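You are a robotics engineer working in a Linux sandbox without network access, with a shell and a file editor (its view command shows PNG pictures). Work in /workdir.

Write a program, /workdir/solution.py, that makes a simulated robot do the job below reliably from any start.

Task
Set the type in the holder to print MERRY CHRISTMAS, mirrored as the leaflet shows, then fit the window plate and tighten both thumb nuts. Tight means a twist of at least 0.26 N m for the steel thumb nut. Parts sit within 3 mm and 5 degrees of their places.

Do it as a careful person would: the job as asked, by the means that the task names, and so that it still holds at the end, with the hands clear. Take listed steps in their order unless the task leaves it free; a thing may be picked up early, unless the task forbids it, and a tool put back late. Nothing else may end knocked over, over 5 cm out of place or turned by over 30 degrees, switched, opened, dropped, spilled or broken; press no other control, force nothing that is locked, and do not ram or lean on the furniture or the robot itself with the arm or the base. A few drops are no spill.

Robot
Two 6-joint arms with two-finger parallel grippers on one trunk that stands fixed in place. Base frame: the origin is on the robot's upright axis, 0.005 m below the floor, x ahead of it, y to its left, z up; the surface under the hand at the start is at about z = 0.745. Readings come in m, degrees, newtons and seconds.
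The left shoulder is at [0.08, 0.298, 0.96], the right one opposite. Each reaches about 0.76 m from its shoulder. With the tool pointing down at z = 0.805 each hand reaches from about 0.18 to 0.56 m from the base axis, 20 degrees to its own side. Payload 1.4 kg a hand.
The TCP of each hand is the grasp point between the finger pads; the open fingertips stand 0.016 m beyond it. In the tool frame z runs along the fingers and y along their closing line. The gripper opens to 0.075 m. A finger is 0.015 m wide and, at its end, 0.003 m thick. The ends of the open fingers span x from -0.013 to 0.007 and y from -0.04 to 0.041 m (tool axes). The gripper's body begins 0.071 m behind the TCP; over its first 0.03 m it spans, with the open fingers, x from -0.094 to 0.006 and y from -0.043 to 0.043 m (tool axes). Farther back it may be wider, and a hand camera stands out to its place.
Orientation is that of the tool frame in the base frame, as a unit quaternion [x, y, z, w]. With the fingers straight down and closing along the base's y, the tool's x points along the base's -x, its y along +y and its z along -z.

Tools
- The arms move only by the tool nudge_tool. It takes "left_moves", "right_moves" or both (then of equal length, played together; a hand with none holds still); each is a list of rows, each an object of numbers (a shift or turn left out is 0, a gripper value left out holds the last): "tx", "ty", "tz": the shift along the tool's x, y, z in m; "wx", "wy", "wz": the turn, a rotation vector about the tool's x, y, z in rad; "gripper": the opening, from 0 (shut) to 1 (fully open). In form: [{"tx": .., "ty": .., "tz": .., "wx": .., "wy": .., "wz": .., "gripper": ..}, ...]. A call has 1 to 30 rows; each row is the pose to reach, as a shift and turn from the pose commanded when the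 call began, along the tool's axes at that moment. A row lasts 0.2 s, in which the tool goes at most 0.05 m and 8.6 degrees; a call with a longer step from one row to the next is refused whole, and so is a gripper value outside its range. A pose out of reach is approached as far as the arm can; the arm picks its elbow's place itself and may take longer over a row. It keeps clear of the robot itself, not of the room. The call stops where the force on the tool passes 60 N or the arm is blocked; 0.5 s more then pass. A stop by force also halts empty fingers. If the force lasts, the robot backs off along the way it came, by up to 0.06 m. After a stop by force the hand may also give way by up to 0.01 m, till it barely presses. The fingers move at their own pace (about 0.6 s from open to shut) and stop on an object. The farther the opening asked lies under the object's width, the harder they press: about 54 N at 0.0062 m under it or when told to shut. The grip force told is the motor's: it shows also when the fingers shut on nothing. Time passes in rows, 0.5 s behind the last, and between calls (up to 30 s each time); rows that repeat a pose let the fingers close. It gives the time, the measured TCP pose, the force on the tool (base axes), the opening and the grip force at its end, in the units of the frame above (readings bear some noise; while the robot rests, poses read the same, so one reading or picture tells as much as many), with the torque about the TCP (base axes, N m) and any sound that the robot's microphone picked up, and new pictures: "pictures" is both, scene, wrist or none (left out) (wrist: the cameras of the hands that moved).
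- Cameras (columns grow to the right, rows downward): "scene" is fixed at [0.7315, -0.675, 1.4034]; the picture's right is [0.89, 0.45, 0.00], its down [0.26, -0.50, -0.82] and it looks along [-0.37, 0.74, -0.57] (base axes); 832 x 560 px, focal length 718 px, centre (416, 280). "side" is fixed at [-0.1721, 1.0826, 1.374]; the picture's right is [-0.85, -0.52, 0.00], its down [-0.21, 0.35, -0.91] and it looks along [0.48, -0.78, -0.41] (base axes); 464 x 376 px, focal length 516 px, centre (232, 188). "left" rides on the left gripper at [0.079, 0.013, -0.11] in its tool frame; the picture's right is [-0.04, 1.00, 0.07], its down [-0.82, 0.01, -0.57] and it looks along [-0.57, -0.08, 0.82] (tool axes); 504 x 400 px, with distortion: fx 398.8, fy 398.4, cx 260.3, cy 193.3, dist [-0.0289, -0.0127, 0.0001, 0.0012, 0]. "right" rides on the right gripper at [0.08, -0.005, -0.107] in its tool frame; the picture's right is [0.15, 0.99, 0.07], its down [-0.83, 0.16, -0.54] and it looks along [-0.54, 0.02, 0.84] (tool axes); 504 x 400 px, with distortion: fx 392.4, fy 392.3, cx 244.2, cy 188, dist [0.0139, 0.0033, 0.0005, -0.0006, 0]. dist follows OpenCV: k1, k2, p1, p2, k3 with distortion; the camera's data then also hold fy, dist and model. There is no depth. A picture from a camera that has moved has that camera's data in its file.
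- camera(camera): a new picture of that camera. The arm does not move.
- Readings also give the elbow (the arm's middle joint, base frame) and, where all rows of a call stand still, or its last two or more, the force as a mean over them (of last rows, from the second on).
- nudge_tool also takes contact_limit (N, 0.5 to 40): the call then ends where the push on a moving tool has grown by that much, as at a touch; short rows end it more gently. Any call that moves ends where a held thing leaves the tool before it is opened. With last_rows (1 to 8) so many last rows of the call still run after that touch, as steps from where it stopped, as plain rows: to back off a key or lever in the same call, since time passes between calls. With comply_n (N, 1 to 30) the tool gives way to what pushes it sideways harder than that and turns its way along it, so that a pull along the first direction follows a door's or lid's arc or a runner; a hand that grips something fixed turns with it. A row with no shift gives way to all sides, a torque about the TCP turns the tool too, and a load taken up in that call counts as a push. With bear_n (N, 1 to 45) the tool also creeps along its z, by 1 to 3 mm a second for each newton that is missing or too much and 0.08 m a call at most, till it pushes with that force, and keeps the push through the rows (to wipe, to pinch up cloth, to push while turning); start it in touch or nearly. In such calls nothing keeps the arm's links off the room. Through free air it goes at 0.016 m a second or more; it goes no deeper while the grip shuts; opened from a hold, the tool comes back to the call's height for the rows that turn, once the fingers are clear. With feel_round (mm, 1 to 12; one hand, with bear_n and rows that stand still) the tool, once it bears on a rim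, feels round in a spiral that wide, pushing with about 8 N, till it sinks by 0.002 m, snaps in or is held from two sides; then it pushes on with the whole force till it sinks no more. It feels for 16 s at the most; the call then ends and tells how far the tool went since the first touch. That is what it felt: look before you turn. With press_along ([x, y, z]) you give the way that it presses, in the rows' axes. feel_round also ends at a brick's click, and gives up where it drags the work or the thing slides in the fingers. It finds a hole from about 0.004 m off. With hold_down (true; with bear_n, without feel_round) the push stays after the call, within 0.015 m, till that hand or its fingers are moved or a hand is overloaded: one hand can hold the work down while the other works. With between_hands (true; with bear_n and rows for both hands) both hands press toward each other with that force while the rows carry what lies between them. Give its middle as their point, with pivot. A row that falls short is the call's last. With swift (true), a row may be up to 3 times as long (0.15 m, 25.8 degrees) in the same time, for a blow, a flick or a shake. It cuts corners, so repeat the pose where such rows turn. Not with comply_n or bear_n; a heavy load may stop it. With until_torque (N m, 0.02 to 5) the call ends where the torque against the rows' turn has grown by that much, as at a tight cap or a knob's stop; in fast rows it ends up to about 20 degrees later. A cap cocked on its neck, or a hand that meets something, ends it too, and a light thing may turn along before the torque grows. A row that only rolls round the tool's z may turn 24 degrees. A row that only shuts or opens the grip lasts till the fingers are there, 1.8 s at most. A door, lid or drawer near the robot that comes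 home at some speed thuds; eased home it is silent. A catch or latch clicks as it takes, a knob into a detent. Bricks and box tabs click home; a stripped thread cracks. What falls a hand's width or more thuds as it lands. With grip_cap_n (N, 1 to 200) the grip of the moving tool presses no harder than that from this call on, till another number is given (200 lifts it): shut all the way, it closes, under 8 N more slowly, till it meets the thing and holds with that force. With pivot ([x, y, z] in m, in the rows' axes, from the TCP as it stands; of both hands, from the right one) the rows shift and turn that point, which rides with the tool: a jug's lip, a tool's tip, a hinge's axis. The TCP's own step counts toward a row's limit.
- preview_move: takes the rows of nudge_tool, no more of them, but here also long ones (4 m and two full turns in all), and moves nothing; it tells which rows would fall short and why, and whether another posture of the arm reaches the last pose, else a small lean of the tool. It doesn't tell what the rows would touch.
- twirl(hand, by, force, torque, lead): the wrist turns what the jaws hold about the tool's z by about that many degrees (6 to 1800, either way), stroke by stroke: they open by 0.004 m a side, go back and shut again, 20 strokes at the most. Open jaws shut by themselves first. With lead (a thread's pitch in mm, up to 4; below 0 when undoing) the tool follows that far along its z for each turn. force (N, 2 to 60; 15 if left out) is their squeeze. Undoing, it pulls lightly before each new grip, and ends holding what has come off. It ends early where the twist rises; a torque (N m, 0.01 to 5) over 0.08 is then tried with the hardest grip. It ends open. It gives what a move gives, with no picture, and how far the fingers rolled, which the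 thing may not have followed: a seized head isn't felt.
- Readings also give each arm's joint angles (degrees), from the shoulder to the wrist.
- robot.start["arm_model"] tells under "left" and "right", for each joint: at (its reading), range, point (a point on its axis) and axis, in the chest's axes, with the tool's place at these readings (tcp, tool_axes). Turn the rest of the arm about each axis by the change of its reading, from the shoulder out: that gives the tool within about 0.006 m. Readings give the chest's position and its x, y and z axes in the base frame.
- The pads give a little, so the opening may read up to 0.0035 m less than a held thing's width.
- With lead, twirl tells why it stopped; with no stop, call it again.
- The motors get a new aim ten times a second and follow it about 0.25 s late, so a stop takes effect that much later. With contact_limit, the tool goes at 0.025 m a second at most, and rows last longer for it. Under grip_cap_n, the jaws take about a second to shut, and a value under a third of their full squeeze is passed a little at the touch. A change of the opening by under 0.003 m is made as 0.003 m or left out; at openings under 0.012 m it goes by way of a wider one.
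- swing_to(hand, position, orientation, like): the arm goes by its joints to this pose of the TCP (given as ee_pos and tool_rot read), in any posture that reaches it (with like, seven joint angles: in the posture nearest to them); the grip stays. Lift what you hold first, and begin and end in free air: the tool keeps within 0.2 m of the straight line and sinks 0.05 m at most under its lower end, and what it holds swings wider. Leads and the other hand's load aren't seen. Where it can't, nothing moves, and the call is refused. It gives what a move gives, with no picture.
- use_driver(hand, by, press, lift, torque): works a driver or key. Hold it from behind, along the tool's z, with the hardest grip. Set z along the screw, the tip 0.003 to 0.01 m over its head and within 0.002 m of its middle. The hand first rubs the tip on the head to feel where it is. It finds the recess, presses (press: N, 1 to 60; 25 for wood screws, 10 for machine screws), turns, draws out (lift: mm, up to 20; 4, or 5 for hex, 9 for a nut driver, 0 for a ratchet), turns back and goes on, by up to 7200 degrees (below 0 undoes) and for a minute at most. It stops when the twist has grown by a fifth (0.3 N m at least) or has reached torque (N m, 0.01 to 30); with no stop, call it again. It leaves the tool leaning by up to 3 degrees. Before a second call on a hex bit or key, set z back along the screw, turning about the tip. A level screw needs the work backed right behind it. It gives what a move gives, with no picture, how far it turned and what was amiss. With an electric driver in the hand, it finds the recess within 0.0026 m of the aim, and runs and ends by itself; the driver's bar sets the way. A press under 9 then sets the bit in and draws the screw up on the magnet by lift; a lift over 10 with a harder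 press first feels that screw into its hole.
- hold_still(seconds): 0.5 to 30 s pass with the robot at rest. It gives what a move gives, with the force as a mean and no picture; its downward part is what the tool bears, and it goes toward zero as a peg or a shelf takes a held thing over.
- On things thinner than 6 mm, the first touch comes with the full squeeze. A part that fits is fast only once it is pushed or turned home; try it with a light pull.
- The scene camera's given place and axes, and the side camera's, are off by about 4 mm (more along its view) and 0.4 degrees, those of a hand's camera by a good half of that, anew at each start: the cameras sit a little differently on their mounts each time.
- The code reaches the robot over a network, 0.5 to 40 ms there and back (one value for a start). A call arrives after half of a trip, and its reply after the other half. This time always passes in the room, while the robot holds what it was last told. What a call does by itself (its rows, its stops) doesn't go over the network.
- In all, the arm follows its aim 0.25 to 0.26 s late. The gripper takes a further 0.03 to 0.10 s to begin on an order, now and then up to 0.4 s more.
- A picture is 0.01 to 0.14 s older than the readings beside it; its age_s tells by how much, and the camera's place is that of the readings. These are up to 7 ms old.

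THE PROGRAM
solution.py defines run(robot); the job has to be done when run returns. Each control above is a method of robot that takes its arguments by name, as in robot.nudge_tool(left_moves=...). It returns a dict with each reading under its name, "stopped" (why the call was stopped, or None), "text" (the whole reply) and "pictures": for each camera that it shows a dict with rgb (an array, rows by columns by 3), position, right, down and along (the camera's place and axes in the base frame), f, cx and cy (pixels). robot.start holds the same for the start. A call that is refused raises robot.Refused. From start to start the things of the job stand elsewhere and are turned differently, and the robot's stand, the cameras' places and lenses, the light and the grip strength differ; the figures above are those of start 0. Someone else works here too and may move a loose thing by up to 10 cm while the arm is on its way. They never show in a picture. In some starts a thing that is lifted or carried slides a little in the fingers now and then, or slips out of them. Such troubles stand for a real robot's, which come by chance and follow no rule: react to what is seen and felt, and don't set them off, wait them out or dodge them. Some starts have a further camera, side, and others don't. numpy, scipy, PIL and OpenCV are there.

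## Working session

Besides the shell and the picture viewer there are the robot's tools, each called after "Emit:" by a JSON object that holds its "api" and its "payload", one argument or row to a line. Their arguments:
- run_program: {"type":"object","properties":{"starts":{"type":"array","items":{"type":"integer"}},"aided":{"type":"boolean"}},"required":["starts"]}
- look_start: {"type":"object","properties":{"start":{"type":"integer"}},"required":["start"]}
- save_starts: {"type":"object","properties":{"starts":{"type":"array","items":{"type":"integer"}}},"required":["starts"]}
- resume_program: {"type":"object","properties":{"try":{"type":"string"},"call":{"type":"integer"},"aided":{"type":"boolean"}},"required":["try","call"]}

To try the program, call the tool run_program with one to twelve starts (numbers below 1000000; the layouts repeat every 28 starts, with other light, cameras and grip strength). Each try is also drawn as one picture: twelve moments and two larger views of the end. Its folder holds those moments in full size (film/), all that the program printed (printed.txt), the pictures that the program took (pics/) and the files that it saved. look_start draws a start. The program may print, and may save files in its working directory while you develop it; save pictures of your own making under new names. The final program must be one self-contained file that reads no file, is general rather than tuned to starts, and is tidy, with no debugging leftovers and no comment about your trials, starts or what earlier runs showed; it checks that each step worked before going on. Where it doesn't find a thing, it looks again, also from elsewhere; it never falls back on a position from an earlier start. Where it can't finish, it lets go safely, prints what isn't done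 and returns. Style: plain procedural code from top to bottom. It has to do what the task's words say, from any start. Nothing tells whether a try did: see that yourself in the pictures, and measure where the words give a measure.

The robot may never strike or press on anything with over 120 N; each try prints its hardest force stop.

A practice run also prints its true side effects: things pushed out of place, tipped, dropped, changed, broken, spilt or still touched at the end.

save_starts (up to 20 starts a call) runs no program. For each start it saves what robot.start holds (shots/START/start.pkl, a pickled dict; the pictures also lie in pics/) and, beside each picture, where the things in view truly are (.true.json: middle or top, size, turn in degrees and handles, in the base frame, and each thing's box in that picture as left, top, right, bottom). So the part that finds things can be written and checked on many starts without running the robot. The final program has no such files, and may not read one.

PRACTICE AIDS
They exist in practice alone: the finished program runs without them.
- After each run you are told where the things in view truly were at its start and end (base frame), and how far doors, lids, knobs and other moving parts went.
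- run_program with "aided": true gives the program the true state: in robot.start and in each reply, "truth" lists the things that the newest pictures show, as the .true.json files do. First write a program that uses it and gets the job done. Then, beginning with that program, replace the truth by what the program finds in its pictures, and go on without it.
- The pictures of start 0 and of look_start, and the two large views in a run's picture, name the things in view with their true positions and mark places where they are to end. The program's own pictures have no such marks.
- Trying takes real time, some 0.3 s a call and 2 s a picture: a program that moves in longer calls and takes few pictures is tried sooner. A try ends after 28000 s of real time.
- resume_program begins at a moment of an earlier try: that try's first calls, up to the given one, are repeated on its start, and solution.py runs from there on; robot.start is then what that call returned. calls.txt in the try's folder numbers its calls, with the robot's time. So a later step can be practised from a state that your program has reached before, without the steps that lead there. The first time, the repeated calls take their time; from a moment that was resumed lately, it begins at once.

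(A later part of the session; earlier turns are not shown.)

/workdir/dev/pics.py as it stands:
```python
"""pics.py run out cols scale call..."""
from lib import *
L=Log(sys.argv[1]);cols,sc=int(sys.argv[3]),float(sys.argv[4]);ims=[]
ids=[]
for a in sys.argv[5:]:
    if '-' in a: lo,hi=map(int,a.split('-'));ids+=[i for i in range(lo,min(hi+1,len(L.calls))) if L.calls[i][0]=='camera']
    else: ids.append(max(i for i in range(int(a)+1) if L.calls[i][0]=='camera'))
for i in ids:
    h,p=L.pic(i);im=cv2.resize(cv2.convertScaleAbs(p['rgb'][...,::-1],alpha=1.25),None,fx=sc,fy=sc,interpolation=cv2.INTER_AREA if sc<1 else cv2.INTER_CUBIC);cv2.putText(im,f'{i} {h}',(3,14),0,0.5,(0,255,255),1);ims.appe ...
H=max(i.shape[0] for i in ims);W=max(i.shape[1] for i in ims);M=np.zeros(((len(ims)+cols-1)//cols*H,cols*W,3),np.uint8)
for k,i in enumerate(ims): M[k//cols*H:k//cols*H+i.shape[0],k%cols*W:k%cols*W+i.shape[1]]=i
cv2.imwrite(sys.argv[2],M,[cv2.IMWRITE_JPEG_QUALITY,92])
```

```bash
cd /workdir/dev && python pics.py 045_start106 /tmp/a.jpg 4 0.9 942 951 953-975; cat ../src/g_recognise.py; sed -n '/MARK end/,$p' ../runs/045_start101/dbg.txt | head -0; grep -E "standing|sight|MARK" ../runs/045_start101/dbg.txt | tail -9
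```

```text
# ---------------------------------------------------------------- recognising things

def shows(view, place, size=0.014):
    return sample(view["free"], project(view, place + CORNERS * size)).min() > 0.99


def best_views(views, place, count):
    def quality(view):
        line = view["pose"][:3, 3] - place
        return line[2] / norm(line) ** 2.5 * (1 if shows(view, place) else 0.3)
    return sorted((view for view in views if shows(view, place, 0.004)), key=quality)[::-1][:count]


def evened(rows):
    rows = rows - rows.mean(-1, keepdims=True)
    return rows / (norm(rows, axis=-1, keepdims=True) + 1e-6)


DISC = np.hypot(*np.mgrid[-8:9, -8:9]) < 8.6


@functools.cache
def face_patterns():
    """Every type face at every turn of 6 degrees, one pixel to the unit, rows along x."""
    names, patterns = list(itertools.product(FACES, np.arange(0, 360, 6) * DEG)), []
    soft = {sign: cv2.GaussianBlur(np.float32(ink(sign)), (0, 0), 8) for sign in FACES}
    for sign, yaw in names:
        patterns.append(-sample(soft[sign], apply(spin(2, -yaw), level_grid((-8, -8), (9, 9), 0, 1.0)[DISC])[:, :2] * 10 + 100))
    return names, evened(np.array(patterns))


def read_face(view, frame, reach):
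    """The type face that fits best near the origin of a frame, in its xy plane: likeness, sign and block pose."""
    unit, (names, patterns) = world["unit"], face_patterns()
    size = round(reach / unit) + 8
    grid = level_grid((-size, -size), (size + 1, size + 1), 0, 1.0) * unit
    windows = sliding_window_view(sample(view["rgb"], project(view, apply(frame, grid)))[..., 0], DISC.shape)[..., DISC]
    contrast = np.minimum(windows.std(-1) / (0.13 * windows.mean(-1) + 1), 1)
    likeness = (evened(windows) * contrast[..., None]).reshape(-1, DISC.sum()) @ patterns.T
    where, which = np.unravel_index(likeness.argmax(), likeness.shape)
    (x, y, _), (sign, yaw) = grid[8:-8, 8:-8].reshape(-1, 3)[where], names[which]
    return likeness.max(), sign, frame @ shift(x, y, -FACE_HEIGHT * unit) @ spin(2, yaw)


def proof(view, block):
    """How clearly (up to 1) the view shows a type face where the block's should be; below 0 if it is not that face."""
    likeness, sign, pose = read_face(view, block["pose"] @ shift(0, 0, FACE_HEIGHT * world["unit"]), 0.002)
    right = sign == block["sign"] and (sign in "HIS*" or pose[:3, 0] @ block["pose"][:3, 0] > 0.9)
    return likeness if right else -likeness


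def right_way_round(views, block):
    """An H or an S looks nearly the same when turned round; a finer look at its face tells which way it stands."""
    points = apply(block["pose"], level_grid((-13, -14), (13, 14), FACE_HEIGHT, 0.2) * world["unit"])
    faces = [np.float32(sample(view["rgb"], project(view, points))[..., 0]) for view in views]
    pattern = -cv2.GaussianBlur(np.float32(ink(block["sign"])), (0, 0), 7).T[34:167:2, 20:181:2]
    likeness = [sum(cv2.matchTemplate(face, way, cv2.TM_CCOEFF_NORMED).max() ** 4 for face in faces)
                for way in (pattern, cv2.flip(pattern, -1))]
    return dict(block, pose=block["pose"] @ spin(2, np.pi * np.argmax(likeness)))


def search_outline(views, shape, poses, reach, step=MM):
    """Try each pose at all level shifts within reach. Gives (merit, best shifted pose) for each, the best first."""
    centre, reach, rim = apply(poses[0], shape["middle"]), round(reach / step), round((shape["radius"] + 0.024) / step)
    grid = centre + level_grid([-reach - rim] * 2, [reach + rim + 1] * 2, 0, 1.0) * step
    angles = np.arange(12) * 15 * DEG
    totals, counts = np.zeros((len(poses), 2 * reach + 1, 2 * reach + 1)), np.full(len(poses), 15)
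    for view in views:
        eye, pixels = view["pose"][:3, 3], project(view, grid)
        maps = edge_merit(view, pixels, np.c_[np.cos(angles), np.sin(angles)][:, None, None], False)
        windows = sliding_window_view(maps, totals.shape[1:], axis=(1, 2))
        for k, pose in enumerate(poses):
            points, _, normals = edge_pixels(view, in_sight(view, shape, pose), pose)
            level = eye + (points - eye) * ((centre[2] - eye[2]) / (points[:, 2:] - eye[2]))
            row, column = np.clip(np.round((level - centre)[:, :2] / step).astype(int) + rim, 0, 2 * rim).T
            direction = np.round(np.arctan2(normals[:, 1], normals[:, 0]) / angles[1]).astype(int) % 12
            totals[k] += cv2.dilate(windows[direction, row, column].sum(0), np.ones((3, 3)))
            counts[k] += len(points)
    shifts = square_shifts(reach * step, step)
    found = [(total.max() / count, shift(*shifts[cv2.blur(total, (3, 3)).argmax()]) @ pose)
             for total, count, pose in zip(totals, counts, poses)]
    return sorted(found, key=lambda one: -one[0])


def refine(views, thing, tilt=0.003, covers=()):
    """Fit a thing that rests on the table in several views, which may disagree by a few millimetres."""
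    shape, pose, shifts = thing["shape"], thing["pose"], square_shifts(0.003, 0.00075)
    for reaches in ((3, 2), (2, 1.5)):
        own = np.array([shifts[merits([view], shape, pose, shifts, covers).argmax()] for view in views])
        pose, shifts = shift(*own.mean(0)) @ pose, square_shifts(0.0006, 0.0003)
        views = [dict(view, pose=shift(*own.mean(0) - move) @ view["pose"]) for view, move in zip(views, own)]
        pose = fit(views, shape, pose, (0.005, 0.005, 0.0002 + tilt / 100, tilt, tilt, 0.1), reaches, covers)[0]
    return dict(thing, pose=pose, merit=merit(views, shape, pose, covers))


def is_over_holder(place):
    return np.all(np.abs(apply(inv(world["holder"]["pose"]), place)[:2]) < np.array([132, 44]) * world["unit"])


def slopes_at(place):
    """The ways a thing may rest at a place, as turn and floor height: level or, at an edge, leaning."""
    def leaning(toward, angles, floor):
        return [(pose_of(np.zeros(3), turn(np.cross(UP, toward) * angle * DEG)), floor) for angle in angles]

    ways, holder = [(np.eye(4), floor_at(place))], world["holder"]["pose"]
    if abs(off_mat(place)) < 0.028 or leaflet_room(place) < 0.04:
        outward = (off_mat(place + MM * np.eye(3)) - off_mat(place)) / MM
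        ways = [(np.eye(4), MAT_TOP)] + leaning(outward, (0, 22, 42), TABLE_TOP)
    if is_over_holder(place):
        ways += [(np.eye(4), holder[2, 3])] + leaning(holder[:3, 1], (0, 16, -16), holder[2, 3] - POCKET_DEPTH * world["unit"])
    return ways


def oddness(thing):
    """How unlikely a thing's pose is, for leaning, for being sunk in the mat or for hanging beside it."""
    lean, beyond = 1 - np.abs(thing["pose"][2, :3]).max(), off_mat(middle_of(thing))
    on_mat = apply(thing["pose"], thing["shape"]["corners"])[:, 2].min() > MAT_TOP - 0.004
    return 0.25 * lean + 12 * np.clip(beyond if on_mat else 0.009 * (lean < 0.02) - beyond, 0, 0.008)


def standing_block(views, place, reach):
    """The standing or leaning block that is best borne out near a place (or None), and whether it is beyond doubt."""
    guesses = []
    for slope, floor in slopes_at(place):
        top = floor + world["unit"] * (FACE_HEIGHT if slope[2, 2] == 1 else 31)
        readings = [read_face(view, shift(place[0], place[1], top) @ slope, reach) for view in views]
        for sign in {sign for likeness, sign, _ in readings if likeness > 0.74}:
            likeness, _, pose = max((reading for reading in readings if reading[1] == sign), key=lambda one: one[0])
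            for yaw in np.arange(3 if sign == "*" else 1) * 60 * DEG:
                block = refine(views, thing_of("block", pose @ spin(2, yaw), sign), 0.003 if slope[2, 2] == 1 else 0.1)
                guesses.append((block["merit"] + likeness + 0.1 * (sign == "*") - oddness(block) / 2, block))
    score, block = max((guess for guess in guesses if is_new(views, guess[1])), key=lambda one: one[0], default=(0, None))
    block = right_way_round(views, block) if block and block["sign"] in "HS" else block
    dbg("   standing", score, block and (block["sign"], round(block["merit"], 2)))
    return block if score > 1.2 else None, score > 1.44


def best_resting(views, kind, lies, place, reach):
    """The thing of a kind that is best borne out near a place, lying in one of the given ways."""
    shape = thing_of(kind, None)["shape"]
    slopes = [(slope, floor) for slope, floor in slopes_at(place) if kind == "block" or slope[2, 2] > 0.9]
    poses = [resting(shape, slope @ lie, place, floor) for slope, floor in slopes for lie in lies]
    guesses = [refine(views, thing_of(kind, pose), 0.1 if len(slopes) > 1 else 0.003)
               for _, pose in search_outline(views, shape, poses, reach)[:2 + len(slopes)]]
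    return max(guesses, key=lambda thing: thing["merit"] - oddness(thing))


def failures_near(place):
    return sum(norm(failed[:2, 3] - place[:2]) < 0.04 for failed in world["failed"])


def identify(views, place, reach):
    """The block or nut that close views show near a place, or None. Where grips have failed, it has to show better."""
    least = 0.4 + 0.03 * min(failures_near(place), 4)
    nut = best_resting(views, "nut", [np.eye(4)], place, reach)
    dbg("   nut", nut["merit"])
    if not open_slots():
        return nut if nut["merit"] > least + 0.05 and is_new(views, nut) else None
    block, sure = standing_block(views, place, reach)
    if sure:
        return block
    if nut["merit"] > 0.65 and is_new(views, nut):
        return nut
    yaws = spin(2, np.arange(0, 360, 12) * DEG)
    guesses = [best_resting(views, "block", lies, place, reach)
               for lies in (yaws[:15], yaws @ spin(1, 90 * DEG), yaws @ spin(0, 98 * DEG))]
    dbg("   lying", np.array([guess["merit"] for guess in guesses]))
    guesses.append(dict(nut, merit=nut["merit"] - 0.1))
    if block:
        guesses[0] = dict(block, merit=max(block["merit"], guesses[0]["merit"]) + 0.03)
    return max((one for one in guesses if one["merit"] > least and is_new(views, one)),
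               key=lambda one: one["merit"], default=None)


def overhead(views, grid, picture_of, share):
    """For each grid point, the value that this share of the views that show it stay under."""
    layers = []
    for view in views:
        lines, pixels = view["pose"][:3, 3] - grid, project(view, grid)
        good = (sample(view["free"], pixels) > 0.99) & (norm(lines, axis=-1) < 1.9 * lines[..., 2])
        layers.append(np.where(good, sample(picture_of(view), pixels), np.inf))
    layers = np.sort(layers, axis=0)
    rank = (share * (np.isfinite(layers).sum(0) - 1)).astype(int)
    return np.nan_to_num(np.take_along_axis(layers, rank[None], 0)[0], posinf=np.nan)


def largest_oblong(mask, grid):
    """Pose (x along the long side, toward the robot's right) and half size of the largest patch of a mask."""
    outlines = cv2.findContours(cv2.morphologyEx(np.uint8(mask), cv2.MORPH_OPEN, np.ones((3, 3))),
                                cv2.RETR_EXTERNAL, cv2.CHAIN_APPROX_NONE)[0]
    if not outlines:
        raise Unfinished("the mat was not found")
    column, row = max(outlines, key=cv2.contourArea)[:, 0].T
    (x, y), size, angle = cv2.minAreaRect(np.float32(grid[row, column, :2] / MM))
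    yaw = wrap((angle + 90 * (size[0] > size[1])) * DEG, np.pi) - np.pi / 2
    return shift(x * MM, y * MM, grid[0, 0, 2]) @ spin(2, yaw), np.sort(size)[::-1] * MM / 2 + 0.002


def mat_coloured(views, grid):
    tint = overhead(views, grid, lambda view: redness(view["rgb"]), 0.5)
    green, other = np.nanpercentile(tint, (10, 70))
    return tint < 0.6 * green + 0.4 * other


def find_mat(views):
    """The mat and, in its frame, the ends and the foot of the white leaflet behind it."""
    grid = level_grid((0.2, -0.65), (0.9, 0.65), MAT_TOP, 0.003)
    world["mat"], world["mat size"] = largest_oblong(mat_coloured(views, grid), grid)
    strip = level_grid((-0.4, 0.016), (0.4, 0.07), TABLE_TOP - MAT_TOP, 0.002) + [0, world["mat size"][1], 0]
    blue = np.nan_to_num(overhead(views, apply(world["mat"], strip), lambda view: view["rgb"][..., 2], 0.5))
    steps = cv2.blur(blue[:, 3:] - blue[:, :-3], (1, 5))
    foot = steps.sum(0).argmax()
    white = np.median(blue[:, foot:].max(1)[steps[:, foot] > 0.5 * steps[:, foot].max()])
    along = strip[cv2.medianBlur(blue[:, foot:].max(1), 5)[:, 0] > 0.8 * white, 0, 0]
    left, right = (along.min(), along.max()) if len(along) > 150 else (-0.4, 0.4)
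    world["leaflet"] = (left, right, strip[0, foot, 1])


def find_plate(views):
    """The dark plate, lying on its battens or anywhere else."""
    unit, grid = world["unit"], level_grid((0.15, -0.55), (0.85, 0.55), MAT_TOP + 0.01, 0.004)
    light = overhead(views, grid, lambda view: view["rgb"].max(2) / np.median(view["rgb"][:150].max(2)), 0.5)
    dark = np.float32((light < 0.6) & ~mat_coloured(views, grid) & in_work_area(grid))
    patch, shape, spots = level_grid((-0.16, -0.16), (0.161, 0.161), 0, 0.004), plate_shape(unit), []
    for yaw in np.arange(0, 180, 4) * DEG:
        x, y, _ = np.abs(apply(spin(2, -yaw), patch)).transpose(2, 0, 1) / unit
        inside, ring = (x < 98) & (y < 40) | (x < 134) & (y < 17), (x < 160) & (y < 65)
        score = cv2.filter2D(dark, -1, inside / inside.sum() - ring / ring.sum()) * (grid[..., 0] > 0.25)
        spots.append((score.max(), shift(*grid.reshape(-1, 3)[score.argmax()]) @ spin(2, yaw)))
    guess = max(spots, key=lambda spot: spot[0])[1]
    views = sorted(views, key=lambda view: -len(in_sight(view, shape, guess)) / norm((view["pose"] - guess)[:3, 3]) ** 2)[:6]
    spread = (0.01, 0.01, 0.008, 0.05, 0.05, 0.1)
    poses = [fit(views, shape, above(guess, up) @ spin(2, yaw), spread, (14, 10, 6, 4, 3, 2))[0]
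             for yaw in (0, np.pi) for up in (-0.014, 0, 0.02, 0.033)]
    plates = [dict(thing_of("plate", pose), merit=merit(views, shape, pose)) for pose in poses]
    return max(plates, key=lambda plate: plate["merit"])


def in_work_area(points):
    along, across, _ = np.moveaxis(apply(inv(world["mat"]), points), -1, 0)
    half_length, half_depth = world["mat size"]
    left, right, foot = world["leaflet"]
    return (np.abs(along) < half_length + 0.17) & (across > -half_depth - 0.22) & (points[..., 0] > 0.16) \
        & (across < np.where((along > left - 0.02) & (along < right + 0.02), foot - 0.02, half_depth + 0.1))


def clutter(view):
    """Where a picture has edges of several directions close together; the mat's fine lines do not count."""
    red = cv2.morphologyEx(np.float32(view["rgb"][..., 0]), cv2.MORPH_OPEN, np.ones((4, 4)))
    red = np.log(cv2.GaussianBlur(red, (0, 0), 1) + 40)
    du, dv = cv2.Sobel(red, -1, 1, 0) / 8, cv2.Sobel(red, -1, 0, 1) / 8
    size = np.hypot(du, dv) + 1e-6
    weight = np.clip(size / 0.01 - 0.7, 0, 2) * view["free"] / size ** 2
    uu, uv, vv = (cv2.GaussianBlur(a * b * weight, (0, 0), 7) for a, b in ((du, du), (du, dv), (dv, dv)))
    return (uu + vv) / 2 - np.hypot((uu - vv) / 2, uv)


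def box_distances(points, thing):
    """How far points are from a thing (below 0: inside it)."""
    local, nearest = apply(inv(thing["pose"]), points), np.inf
    for low, high in thing["shape"]["boxes"]:
        beyond = np.maximum(low - local, local - high)
        nearest = np.minimum(nearest, norm(np.maximum(beyond, 0), axis=-1) + np.minimum(beyond.max(-1), 0))
    return nearest


def is_new(views, thing):
    """Whether a thing is neither inside nor mostly behind a known one, nor a part of the white leaflet."""
    middle = middle_of(thing)
    hidden = sum(shows(view, middle, 0) and not shows(past_things(view), middle, 0) for view in views)
    if any(box_distances(middle, other) < 0.006 for other in world["things"]) or hidden > 1 and not is_over_holder(middle):
        return False
    if thing["kind"] == "nut":
        return leaflet_room(middle) > 0.004 and thing["pose"][2, 2] > 0.85
    colours = [sample(view["rgb"], project(view, middle + CORNERS * 0.004)) for view in views]
    white = sum(np.mean(rgb[:, 2] > 0.79 * rgb[:, 0]) for rgb in colours) > len(views) / 2
    return leaflet_room(middle) > (0.035 if white else 0.002)


def past_things(view):
    """The view without the parts in which known things are."""
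    free = view["free"].copy()
    for thing in world["things"]:
        if apply(inv(view["pose"]), middle_of(thing))[2] > 0.05:
            blot(free, project(view, apply(thing["pose"], thing["shape"]["corners"])))
    return dict(view, free=free)


def unexplained_places(views, low, high):
    """Places between two corners where something small lies that is not among the known things, the likeliest first."""
    grid = level_grid(low, high, MAT_TOP + 0.012, 0.004)
    busy = np.nan_to_num(overhead([past_things(view) for view in views], grid, clutter, 0.3)) * in_work_area(grid)
    busy = cv2.GaussianBlur(busy, (0, 0), 1.5)
    peaks = (busy > 0.07) & (busy == cv2.dilate(busy, np.ones((9, 9))))
    dbg("  busy", np.sort(busy[peaks])[::-1])
    return grid[peaks][np.argsort(-busy[peaks])]


[1032] MARK nut
[1039]   standing left [1.73 0.32 0.27]
[1046]   standing right [-0.85  0.01  0.47]
[1306] MARK screwed
[1312] MARK tightening the thumb nuts
[1318] MARK end
[1320] sight 0.676 [-0.81 -1.05  0.04 -0.61 -0.32 -3.77]
[1344]   standing left [11.75 -7.65 14.92]
[1380]   standing right [-2.62 -2.3  -0.88]
```

View /tmp/a.jpg

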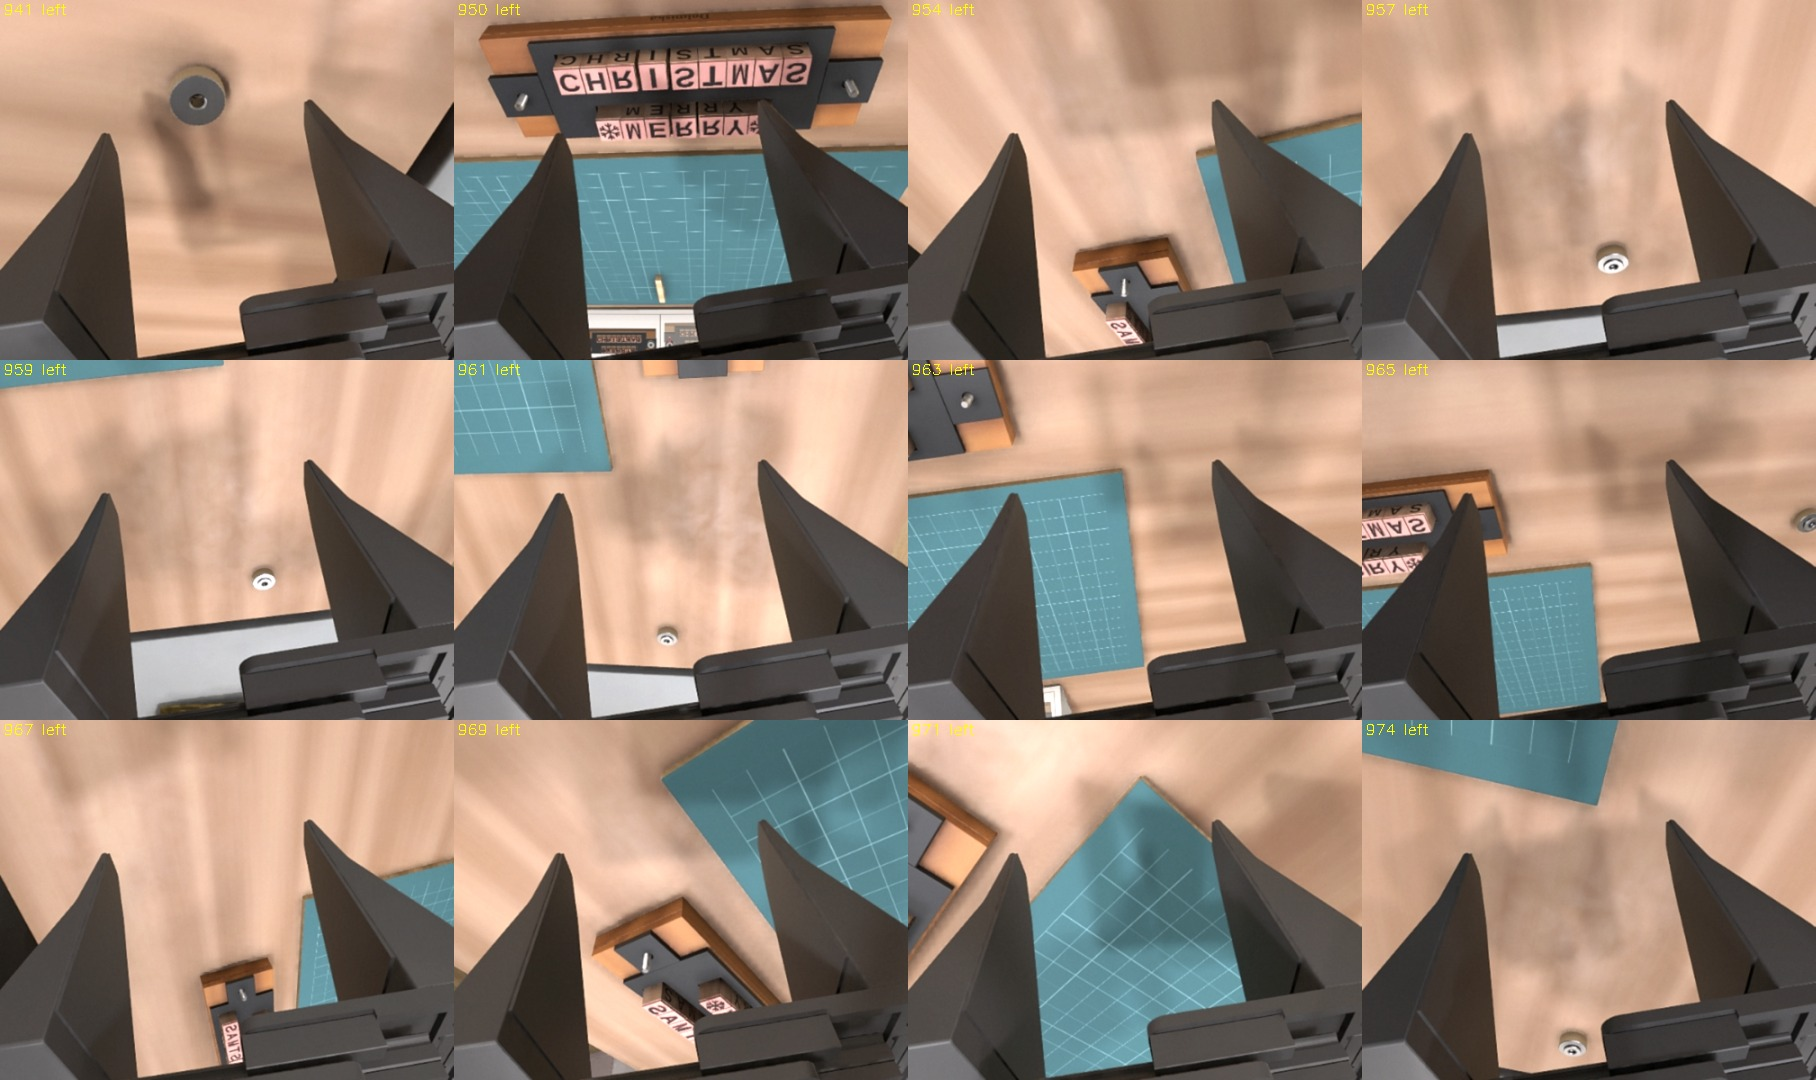

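View /workdir/runs/045_start106/film.png

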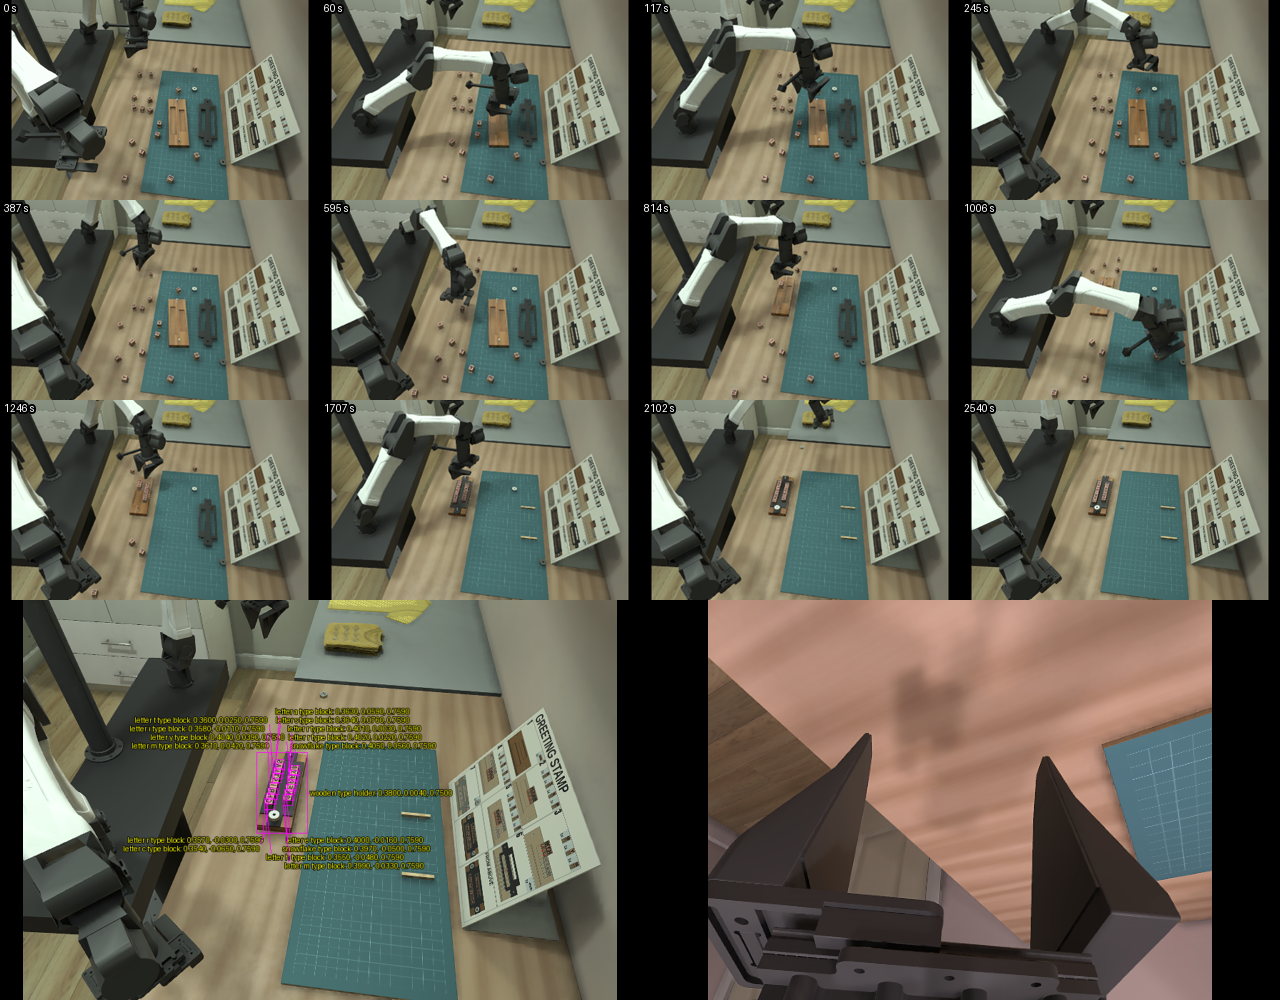

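```bash
cd /workdir && cat src/i_plan.py src/k_arrange.py
```

```text
# ---------------------------------------------------------------- choosing grips and places

def leaflet_room(points):
    """How far points are from the leaflet, which leans away behind the mat."""
    along, across, up = np.moveaxis(apply(inv(world["mat"]), points), -1, 0)
    left, right, foot = world["leaflet"]
    before = (foot - across) * np.sin(68 * DEG) + (up + MAT_TOP - TABLE_TOP) * np.cos(68 * DEG)
    return np.max([before, left - along, along - right], axis=0)


def clearance(points, ignored=()):
    """How near (up to 0.02 m) the points come to the leaflet or to a thing that is not ignored."""
    room, points = min(leaflet_room(points).min(), 0.02), points[points[:, 2] < MAT_TOP + 0.07]
    for thing in world["things"]:
        near = points[norm(points - middle_of(thing), axis=1) < thing["shape"]["radius"] + 0.02]
        if len(near) and not any(thing is other for other in ignored):
            room = min(room, box_distances(near, thing).min())
    return room


def hand_room(hand, pose, width, ignored=()):
    """The hand's clearance at a pose. The fingers' ends may come down to the floor, the rest of it nearly."""
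    points = hand_places(hand, pose, width)
    upper = points[norm(points - apply(pose, TIP), axis=1) > 0.06]
    height = (upper[:, 2] - floor_at(upper)).min()
    return min(clearance(points, ignored), height + 0.006) if height > -0.002 else -1


def strain(hand, poses):
    """How awkward tool poses are for the arm: 0 when easy, infinite when out of reach or too near the robot."""
    q, room = readings_for(hand, poses, 1)
    cost = np.maximum(1 - room / (15 * DEG), 0) + np.maximum(-q[..., 2] - 40 * DEG, 0) + (q[..., 5] / (150 * DEG)) ** 2
    body = body_room(hand, q)
    free = (room > 1.5 * DEG) & (body > 0.008) & (poses[..., 1, 3] * SIDE[hand] > -0.2)
    return np.where(free, cost + np.maximum(1 - body / 0.04, 0), np.inf)


def grip_pose(point, closing, pitch, twist=0.0):
    """The tool pose that closes along a direction with the fingers' ends 4 mm beyond a point."""
    ahead = np.cross(closing, UP)
    ahead = ahead / norm(ahead)
    return pose_of(point, np.c_[ahead, closing, np.cross(ahead, closing)]) @ tool_pose((0, 0, 0), twist, pitch) \
        @ shift(0, 0, 0.004 - TIP[2])


def is_lying(block):
    return block["pose"][2, 2] < 0.7


def distance_out(thing):
    """How far a thing is from the upright through the nearer shoulder."""
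    return min(norm((middle_of(thing) - SHOULDER[hand])[:2]) for hand in HANDS)


def carrying_grips(thing):
    """Ways to take a block or nut: tool pose, the thing's width between the pads, and a cost.

    At the very end of the reach the fingers lean as far as the camera lets them, stop short, or close on a slant."""
    pose, unit, grips = thing["pose"], world["unit"], []
    leans = [(pitch * DEG, 0, 0) for pitch in range(-50, 51, 5)]
    if distance_out(thing) > 0.65:
        shorts, slants = ((0, 0.003, 0.006), (0, -16 * DEG, 16 * DEG)) if thing["kind"] == "block" else ([0], [0])
        leans += itertools.product(np.array([52, 54, 56, 57]) * DEG, shorts, slants)
    if thing["kind"] == "nut":
        ways = [(spin(2, yaw * DEG)[:3, 1], 0, 2 * NUT_RADIUS) for yaw in range(0, 360, 6)]
    else:
        ways = [(side * pose[:3, axis], twist * DEG, width + 13 * abs(np.sin(twist * DEG)))
                for axis, width in ((0, 17), (1, 24 if is_lying(thing) else 18.8)) if abs(pose[2, axis]) < 0.6
                for side in (1, -1) for twist in range(-48, 49, 12)]
        ways += [(side * pose[:3, 2], twist * DEG, 33) for side in (1, -1) for twist in range(-42, 43, 12) if is_lying(thing)]
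    for pitch, short, slant in leans:
        if thing["kind"] == "nut":
            point, back = apply(pose, (0, 0, 0.0055 + 0.004 * abs(np.sin(pitch)))), -0.003 * np.sin(pitch)
        else:
            up, back = (0, 1.6 * short) if is_lying(thing) else (short, short)
            point = apply(pose, (0, 0, 16 * unit)) + [0, 0, 0.002 + up]
        for closing, twist, width in ways:
            ahead = np.cross(closing, UP)
            grips.append((shift(*-back * ahead) @ grip_pose(point, turn(ahead * slant) @ closing, pitch, twist),
                          (width + 5 * abs(slant)) * unit,
                          0.7 * abs(pitch) + 6 * abs(twist) + 3 * abs(closing[2]) + 500 * short + 9 * abs(slant)))
    return grips


def setting_grips(block):
    """Grips on the upper part of a block's front and back; the fingers lean so that they flare alike to both sides."""
    pose, unit = block["pose"], world["unit"]
    return [(pose @ grip_pose((-side * 0.0013, 0, 24.5 * unit), (0, side, 0), pitch * DEG), 18.8 * unit, abs(pitch - 20) / 8)
            for side in (1, -1) for pitch in (20, 15, 25)]


def squared(hold):
    """How a block sits in the hand once the pads have centred it and turned it parallel to themselves."""
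    axis = np.abs(hold[1, :3]).argmax()
    normal = hold[:3, axis] * np.sign(hold[1, axis])
    hinge = np.cross(normal, (0, 1, 0))
    axes = turn(hinge * np.arccos(min(normal[1], 1)) / (norm(hinge) + 1e-9)) @ hold[:3, :3]
    middle = np.array([0, 0, 14 * world["unit"]])
    return pose_of(apply(hold, middle) * [1, 0, 1] - axes @ middle, axes)


def failures_at(pose):
    """How often a grip like this one has failed."""
    return sum(norm((failed - pose)[:3, 3]) < 0.02 and norm((failed - pose)[:3, :3]) < 0.3 for failed in world["failed"])


def reachable_grips(grips, hands):
    """Those of the grips that a hand can get to, the best first: cost, hand, tool pose and width."""
    options = []
    for hand in hands if grips else ():
        for (pose, width, cost), awkward in zip(grips, strain(hand, np.array([one[0] for one in grips]))):
            if np.isfinite(awkward):
                options.append((cost + awkward + 2 * failures_at(pose), hand, pose, width))
    return sorted(options, key=lambda option: option[0])


def plan_move(thing, grips, goals, costs=0.0, hands=HANDS, ignored=()):
    """The best of the grips with which a hand can bring the thing to one of the goal poses, or None."""
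    best, ignored, effort = {"cost": np.inf}, [thing, *ignored], 0
    for cost, hand, pose, width in reachable_grips(grips, hands) if len(goals) else ():
        if cost >= best["cost"] or effort > 40:
            break
        room = hand_room(hand, pose, width + GAPE, ignored)
        cost += max(0.008 - room, 0) * 500
        if room < -0.002 or cost >= best["cost"]:
            continue
        hold = inv(pose) @ thing["pose"]
        tools = goals @ inv(squared(hold) if thing["kind"] == "block" else hold)
        total, effort = cost + costs + strain(hand, tools) + 4 * np.maximum(tools[:, 2, 2] + 0.72, 0), effort + 1
        total[lowest(hand, tools, width + GAPE) < floor_at(goals[:, :3, 3]) - 0.003] = np.inf
        for k in np.argsort(total)[:60]:
            if total[k] < best["cost"] and hand_room(hand, tools[k], width + GAPE, ignored + seated_things()) > 0.004:
                best = {"hand": hand, "grip": inv(hold), "width": width, "cost": total[k], "goal": goals[k]}
    return best if "goal" in best else None


def free_spots(thing, count=10):
    """Level places with room around them, in easy reach of a hand, and a cost for each."""
    grid = level_grid((0.26, -0.5), (0.52, 0.501), 0, 0.02).reshape(-1, 3)
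    grid[:, 2] = floor_at(grid)
    across = apply(inv(world["mat"]), grid)[:, 1]
    grid = grid[(np.abs(off_mat(grid)) > 0.026) & (across > -world["mat size"][1] - 0.17) & in_work_area(grid)]
    others = [other for other in world["things"] + world["reserved"] if other is not thing]
    room = np.min([box_distances(grid + [0, 0, 0.008], other) for other in others], axis=0)
    spots, costs = [], []
    for hand in HANDS:
        radius = norm((grid - SHOULDER[hand])[:, :2], axis=1)
        cost = np.maximum(0.07 - room, 0) * 60 + np.maximum(np.abs(radius - 0.33) - 0.07, 0) * 8 + 100 * (room < 0.035)
        for _ in range(count):
            spots.append(grid[cost.argmin()])
            costs.append(cost.min())
            cost[norm(grid - spots[-1], axis=1) < 0.05] = np.inf
    return np.array(spots), np.array(costs)


def spot_poses(thing, attitude):
    """Poses of a thing on the free spots, in an attitude that is turned any way about the upright; and their costs."""
    spots, costs = free_spots(thing)
    turned = [resting(thing["shape"], spin(2, yaw * DEG) @ attitude, np.zeros(3), 0) for yaw in range(0, 360, 20)]
    return (shift(*spots.T)[:, None] @ np.array(turned)).reshape(-1, 4, 4), np.repeat(costs, len(turned))


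def handy_poses(thing, attitude, grips):
    """Those poses on free spots at which a hand can use its one of the grips; and their costs."""
    poses, costs = spot_poses(thing, attitude)
    ease = np.full(len(poses), np.inf)
    for hand, (pose, width, _) in grips:
        tools = poses @ inv(thing["pose"]) @ pose
        for k, cost in enumerate(strain(hand, tools)):
            if cost < ease[k] and hand_room(hand, tools[k], width + GAPE, [thing]) > 0.006:
                ease[k] = cost
    costs = costs + 2 * ease
    return poses[costs < 50], costs[costs < 50]


# ---------------------------------------------------------------- bringing things within easy reach

def ready_poses(thing):
    """Poses on free spots from which a thing can go straight to its place in the holder, and their costs."""
    if thing["kind"] == "plate":
        return plate_stages(thing)
    if thing["kind"] == "nut":
        return handy_poses(thing, np.eye(4), [(hand, upright_grips(thing)[0]) for hand in HANDS if not nut_of(hand)])
    return handy_poses(thing, np.eye(4), zip(HANDS, setting_grips(thing)[::3]))


def laid_flat(block):
    """The attitude of a block on the side that it leans to."""
    sides = [spin(1, 90 * DEG), spin(1, -90 * DEG), spin(0, 98 * DEG), spin(0, -98 * DEG)]
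    return max(sides, key=lambda side: side[2, :3] @ block["pose"][2, :3])


def plan_ready(thing, ignored=()):
    """A move that makes a thing ready. What lies or leans is stood up by the wrist, or first laid where that can be done."""
    if thing["kind"] == "plate":
        grips = bar_grips(thing) + corner_grips(thing)
        return plan_move(thing, grips, *ready_poses(thing), ignored=[*ignored, *beneath_plate()])
    grips, (goals, costs), level = carrying_grips(thing), ready_poses(thing), thing["pose"][2, 2]
    if thing["kind"] == "nut" or not is_lying(thing):
        attitude = laid_flat(thing) if thing["kind"] == "block" and level < 0.87 else thing["pose"]
        others, dearer = spot_poses(thing, attitude)
        return plan_move(thing, grips, np.vstack([goals, others]), np.r_[costs, dearer + 4], ignored=ignored)
    alignment = np.array([-pose[:3, 2] @ thing["pose"][:3, 2] for pose, _, _ in grips])
    axis, corners = np.abs(thing["pose"][2, :2]).argmin(), thing["shape"]["corners"]
    angles = np.array([0, 1, -1, 2, -2]) * (11, 8)[axis] * DEG
    tilts = [above(tilt, -apply(tilt, corners)[:, 2].min()) for tilt in spin(axis, angles)]
    plan = plan_move(thing, [one for one, along in zip(grips, alignment) if along > 0.4 and one[2] < 2.5],
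                     np.vstack([goals @ tilt for tilt in tilts]), (costs + 3 * np.abs(angles)[:, None]).ravel(),
                     ignored=ignored)
    steep = sorted((one for one, along in zip(grips, alignment) if along > 0.62), key=lambda one: one[2])[:3]
    goals, costs = handy_poses(thing, laid_flat(thing), itertools.product(HANDS, steep))
    return plan or plan_move(thing, grips, goals, costs, ignored=ignored)


def shunt(thing, plan):
    """Move a thing to a free spot and make sure how it lies afterwards."""
    there = take(thing, plan) and put_down(plan["hand"], plan["goal"])
    if not there or thing["kind"] == "block" and not thing["sign"] and not is_lying(thing):
        find_again(thing)
    mark("shunted")


def rake(thing):
    """Lay the shut fingers, turned on their side, over a thing at the end of the reach and draw it nearer."""
    hand = min(HANDS, key=lambda hand: norm(middle_of(thing) - SHOULDER[hand]))
    outward = (middle_of(thing) - SHOULDER[hand]) * [1, 1, 0] / distance_out(thing)
    yaw, top = np.arctan2(outward[1], outward[0]), apply(thing["pose"], thing["shape"]["corners"])[:, 2].max()
    point, back = np.r_[middle_of(thing)[:2], top] + 0.018 * outward, shift(*-0.035 * outward)
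    grips = [(tool_pose(point, yaw + aside * DEG, pitch * DEG) @ spin(2, roll * DEG) @ shift(*-TIP), 0,
              abs(aside) / 20 + pitch / 8)
             for aside in (-20, -10, 0, 10, 20) for pitch in range(41, 68, 2) for roll in (-100, -85, -65, 65, 85, 100)]
    pose = next((pose for _, _, pose, _ in reachable_grips(grips, [hand]) if readings_for(hand, pose)[1] > 8 * DEG
                 and min(hand_room(hand, one, 0, [thing]) for one in (pose, back @ pose)) > 0.002), None)
    if pose is None:
        return False
    own = inv(thing["pose"]) @ pose
    dbg("RAKE", thing["kind"], middle_of(thing) / MM, readings_for(hand, pose)[0] / DEG)
    world["failed"].append(pose)
    work_with(hand)
    travel(hand, above(pose, 0.05), FULL_OPENING)
    if confirm(look(hand), thing):
        grip(hand, 0)
        glide(hand, thing["pose"] @ own, 0.006)
        path = readings_for(hand, np.linspace(tool(hand), back @ tool(hand), 8))[0]
        load = -4 * jacobian(hand, path[0], TIP)[2] / STIFFNESS
        follow(hand, np.vstack([np.linspace(path[0], path[0] + load, 5), path + load]))
        glide(hand, above(tool(hand), 0.05))
    find_again(thing)
    return True


def make_ready(things):
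    """Do one move toward making one of the things ready, if need be by taking away what hems it in."""
    for thing in things:
        plan = plan_ready(thing)
        cost = plan["cost"] if plan else np.inf
        others = [one for one in loose_things() + loose_things(["plate"]) if one is not thing]
        freer = cost > 2 and plan_ready(thing, others)
        if freer and freer["cost"] < cost - 1.5:
            points = hand_places(freer["hand"], thing["pose"] @ freer["grip"], freer["width"] + GAPE)
            for other in others:
                move = box_distances(points, other).min() < 0.006 and plan_ready(other)
                if move and move["cost"] < cost:
                    thing, plan, cost = other, move, move["cost"]
        stuck = not plan or failures_near(middle_of(thing)) % 4 == 3
        if stuck and thing["kind"] != "plate" and distance_out(thing) > 0.6 and rake(thing):
            return True
        if plan:
            shunt(thing, plan)
            return True
    return False


def stud_place(side, height):
    return np.array([side * STUD_X, 0, height]) * world["unit"]


def holder_goal():
    """A pose of the holder, wholly on the mat or wholly before it, at which upright hands reach all of it."""
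    mat, edge = world["mat"], -world["mat size"][1]
    poses = []
    for across, floor in ((edge + 0.042, MAT_TOP), (edge - 0.064, TABLE_TOP)):
        pose = mat @ shift(0, across, floor - MAT_TOP + HOLDER_HEIGHT * world["unit"])
        poses.append(pose @ shift(-pose[1, 3] / pose[1, 0]))
    on_mat, before = poses
    return shift(max(0.4 - on_mat[0, 3], 0)) @ on_mat if on_mat[0, 3] < 0.43 else shift(min(0.39 - before[0, 3], 0)) @ before


def holder_way(goal):
    """Poses of the holder, two centimetres apart, from where it is to the goal."""
    start = world["holder"]["pose"]
    step = offset(goal, start)
    return [displaced(start, step * share) for share in np.linspace(0, 1, 3 + int(norm(step[:3]) / 0.02))]


def slide_holder(goal):
    """Take the holder by its studs, one in each hand, and walk it to the goal just above the mat."""
    holder, plans = world["holder"], []
    for hand in HANDS:
        stud = apply(holder["pose"], stud_place(-SIDE[hand], 11))
        grips = [(grip_pose(stud, spin(2, yaw * DEG)[:3, 1], pitch * DEG), 0.012, pitch * DEG)
                 for yaw in range(-60, 61, 15) for pitch in range(0, 56, 5)]
        plans.append(plan_move(holder, grips, goal[None], hands=[hand]))
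    if not all(plans):
        raise Unfinished("the holder is out of reach")
    work_with(HANDS[0])
    holding = [plan["hand"] for plan in plans if close_on(holder, plan, 20)]
    if len(holding) == 2:
        carrying = {hand: inv(holder["pose"]) @ tool(hand) for hand in HANDS}
        height = max(holder["pose"][2, 3], goal[2, 3]) + 0.012
        for pose in [above(pose, height - pose[2, 3]) for pose in holder_way(goal)] + [goal]:
            if all(arms[hand]["width"] > 0.002 for hand in HANDS):
                for hand in HANDS:
                    glide(hand, pose @ carrying[hand], 0.015)
                relocate(holder, pose)
    for hand in holding:
        let_go(hand)


def see_holder():
    """Look at the whole holder from above and note where it is. Gives the view."""
    holder = world["holder"]
    hand = max(HANDS, key=lambda hand: norm(offset(rest_pose(hand), tool(hand))[:3]))
    for reach in (0.12, 0.2, 0):
        for view in close_views(apply(holder["pose"], holder["shape"]["corners"]), 1, hand):
            score, pose, _ = fit_holder(view, whole_shape(holder), holder["pose"], covers_for(holder))
            if score > 0.45:
                covers = [(thing["shape"]["boxes"], pose @ thing["seat"]) for thing in seated_things()] + covers_for(holder)
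                relocate(holder, fit([view], holder["shape"], pose, np.repeat((0.001, 0.002), 3), (2.5, 1.5), covers)[0])
                return view
        if reach:
            place = holder["pose"][:2, 3]
            views = views_of_area(np.maximum(place - reach, (0.2, -0.5)), place + reach)[:5]
            poses = holder["pose"] @ spin(2, np.arange(-45, 46, 1.5) * DEG)
            shape = whole_shape(holder)
            relocate(holder, search_outline(views, dict(shape, edges=shape["edges"][::4]), poses, reach, 0.002)[0][1])
    raise Unfinished("the holder was lost from sight")


def bring_holder_near():
    """Clear a way for the holder and move it to where the hands can work on it."""
    holder, goal = world["holder"], holder_goal()
    for _ in range(30):
        if np.all(np.abs(offset(goal, holder["pose"])) < (0.025, 0.035, 0.005, 2.5 * DEG, 2.5 * DEG, 10 * DEG)):
            world["reserved"] = []
            return
        world["reserved"] = [dict(holder, pose=pose) for pose in holder_way(goal)[1:]]
        in_way = [thing for thing in loose_things() if min(
            box_distances(apply(thing["pose"], thing["shape"]["corners"]), one).min() for one in world["reserved"]) < 0.014]
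        dbg("IN WAY", [thing["sign"] for thing in in_way], goal[:3, 3])
        if not in_way:
            slide_holder(goal)
            see_holder()
            mark("slid")
        elif not make_ready(in_way):
            break
    raise Unfinished("the holder could not be brought within reach")
```

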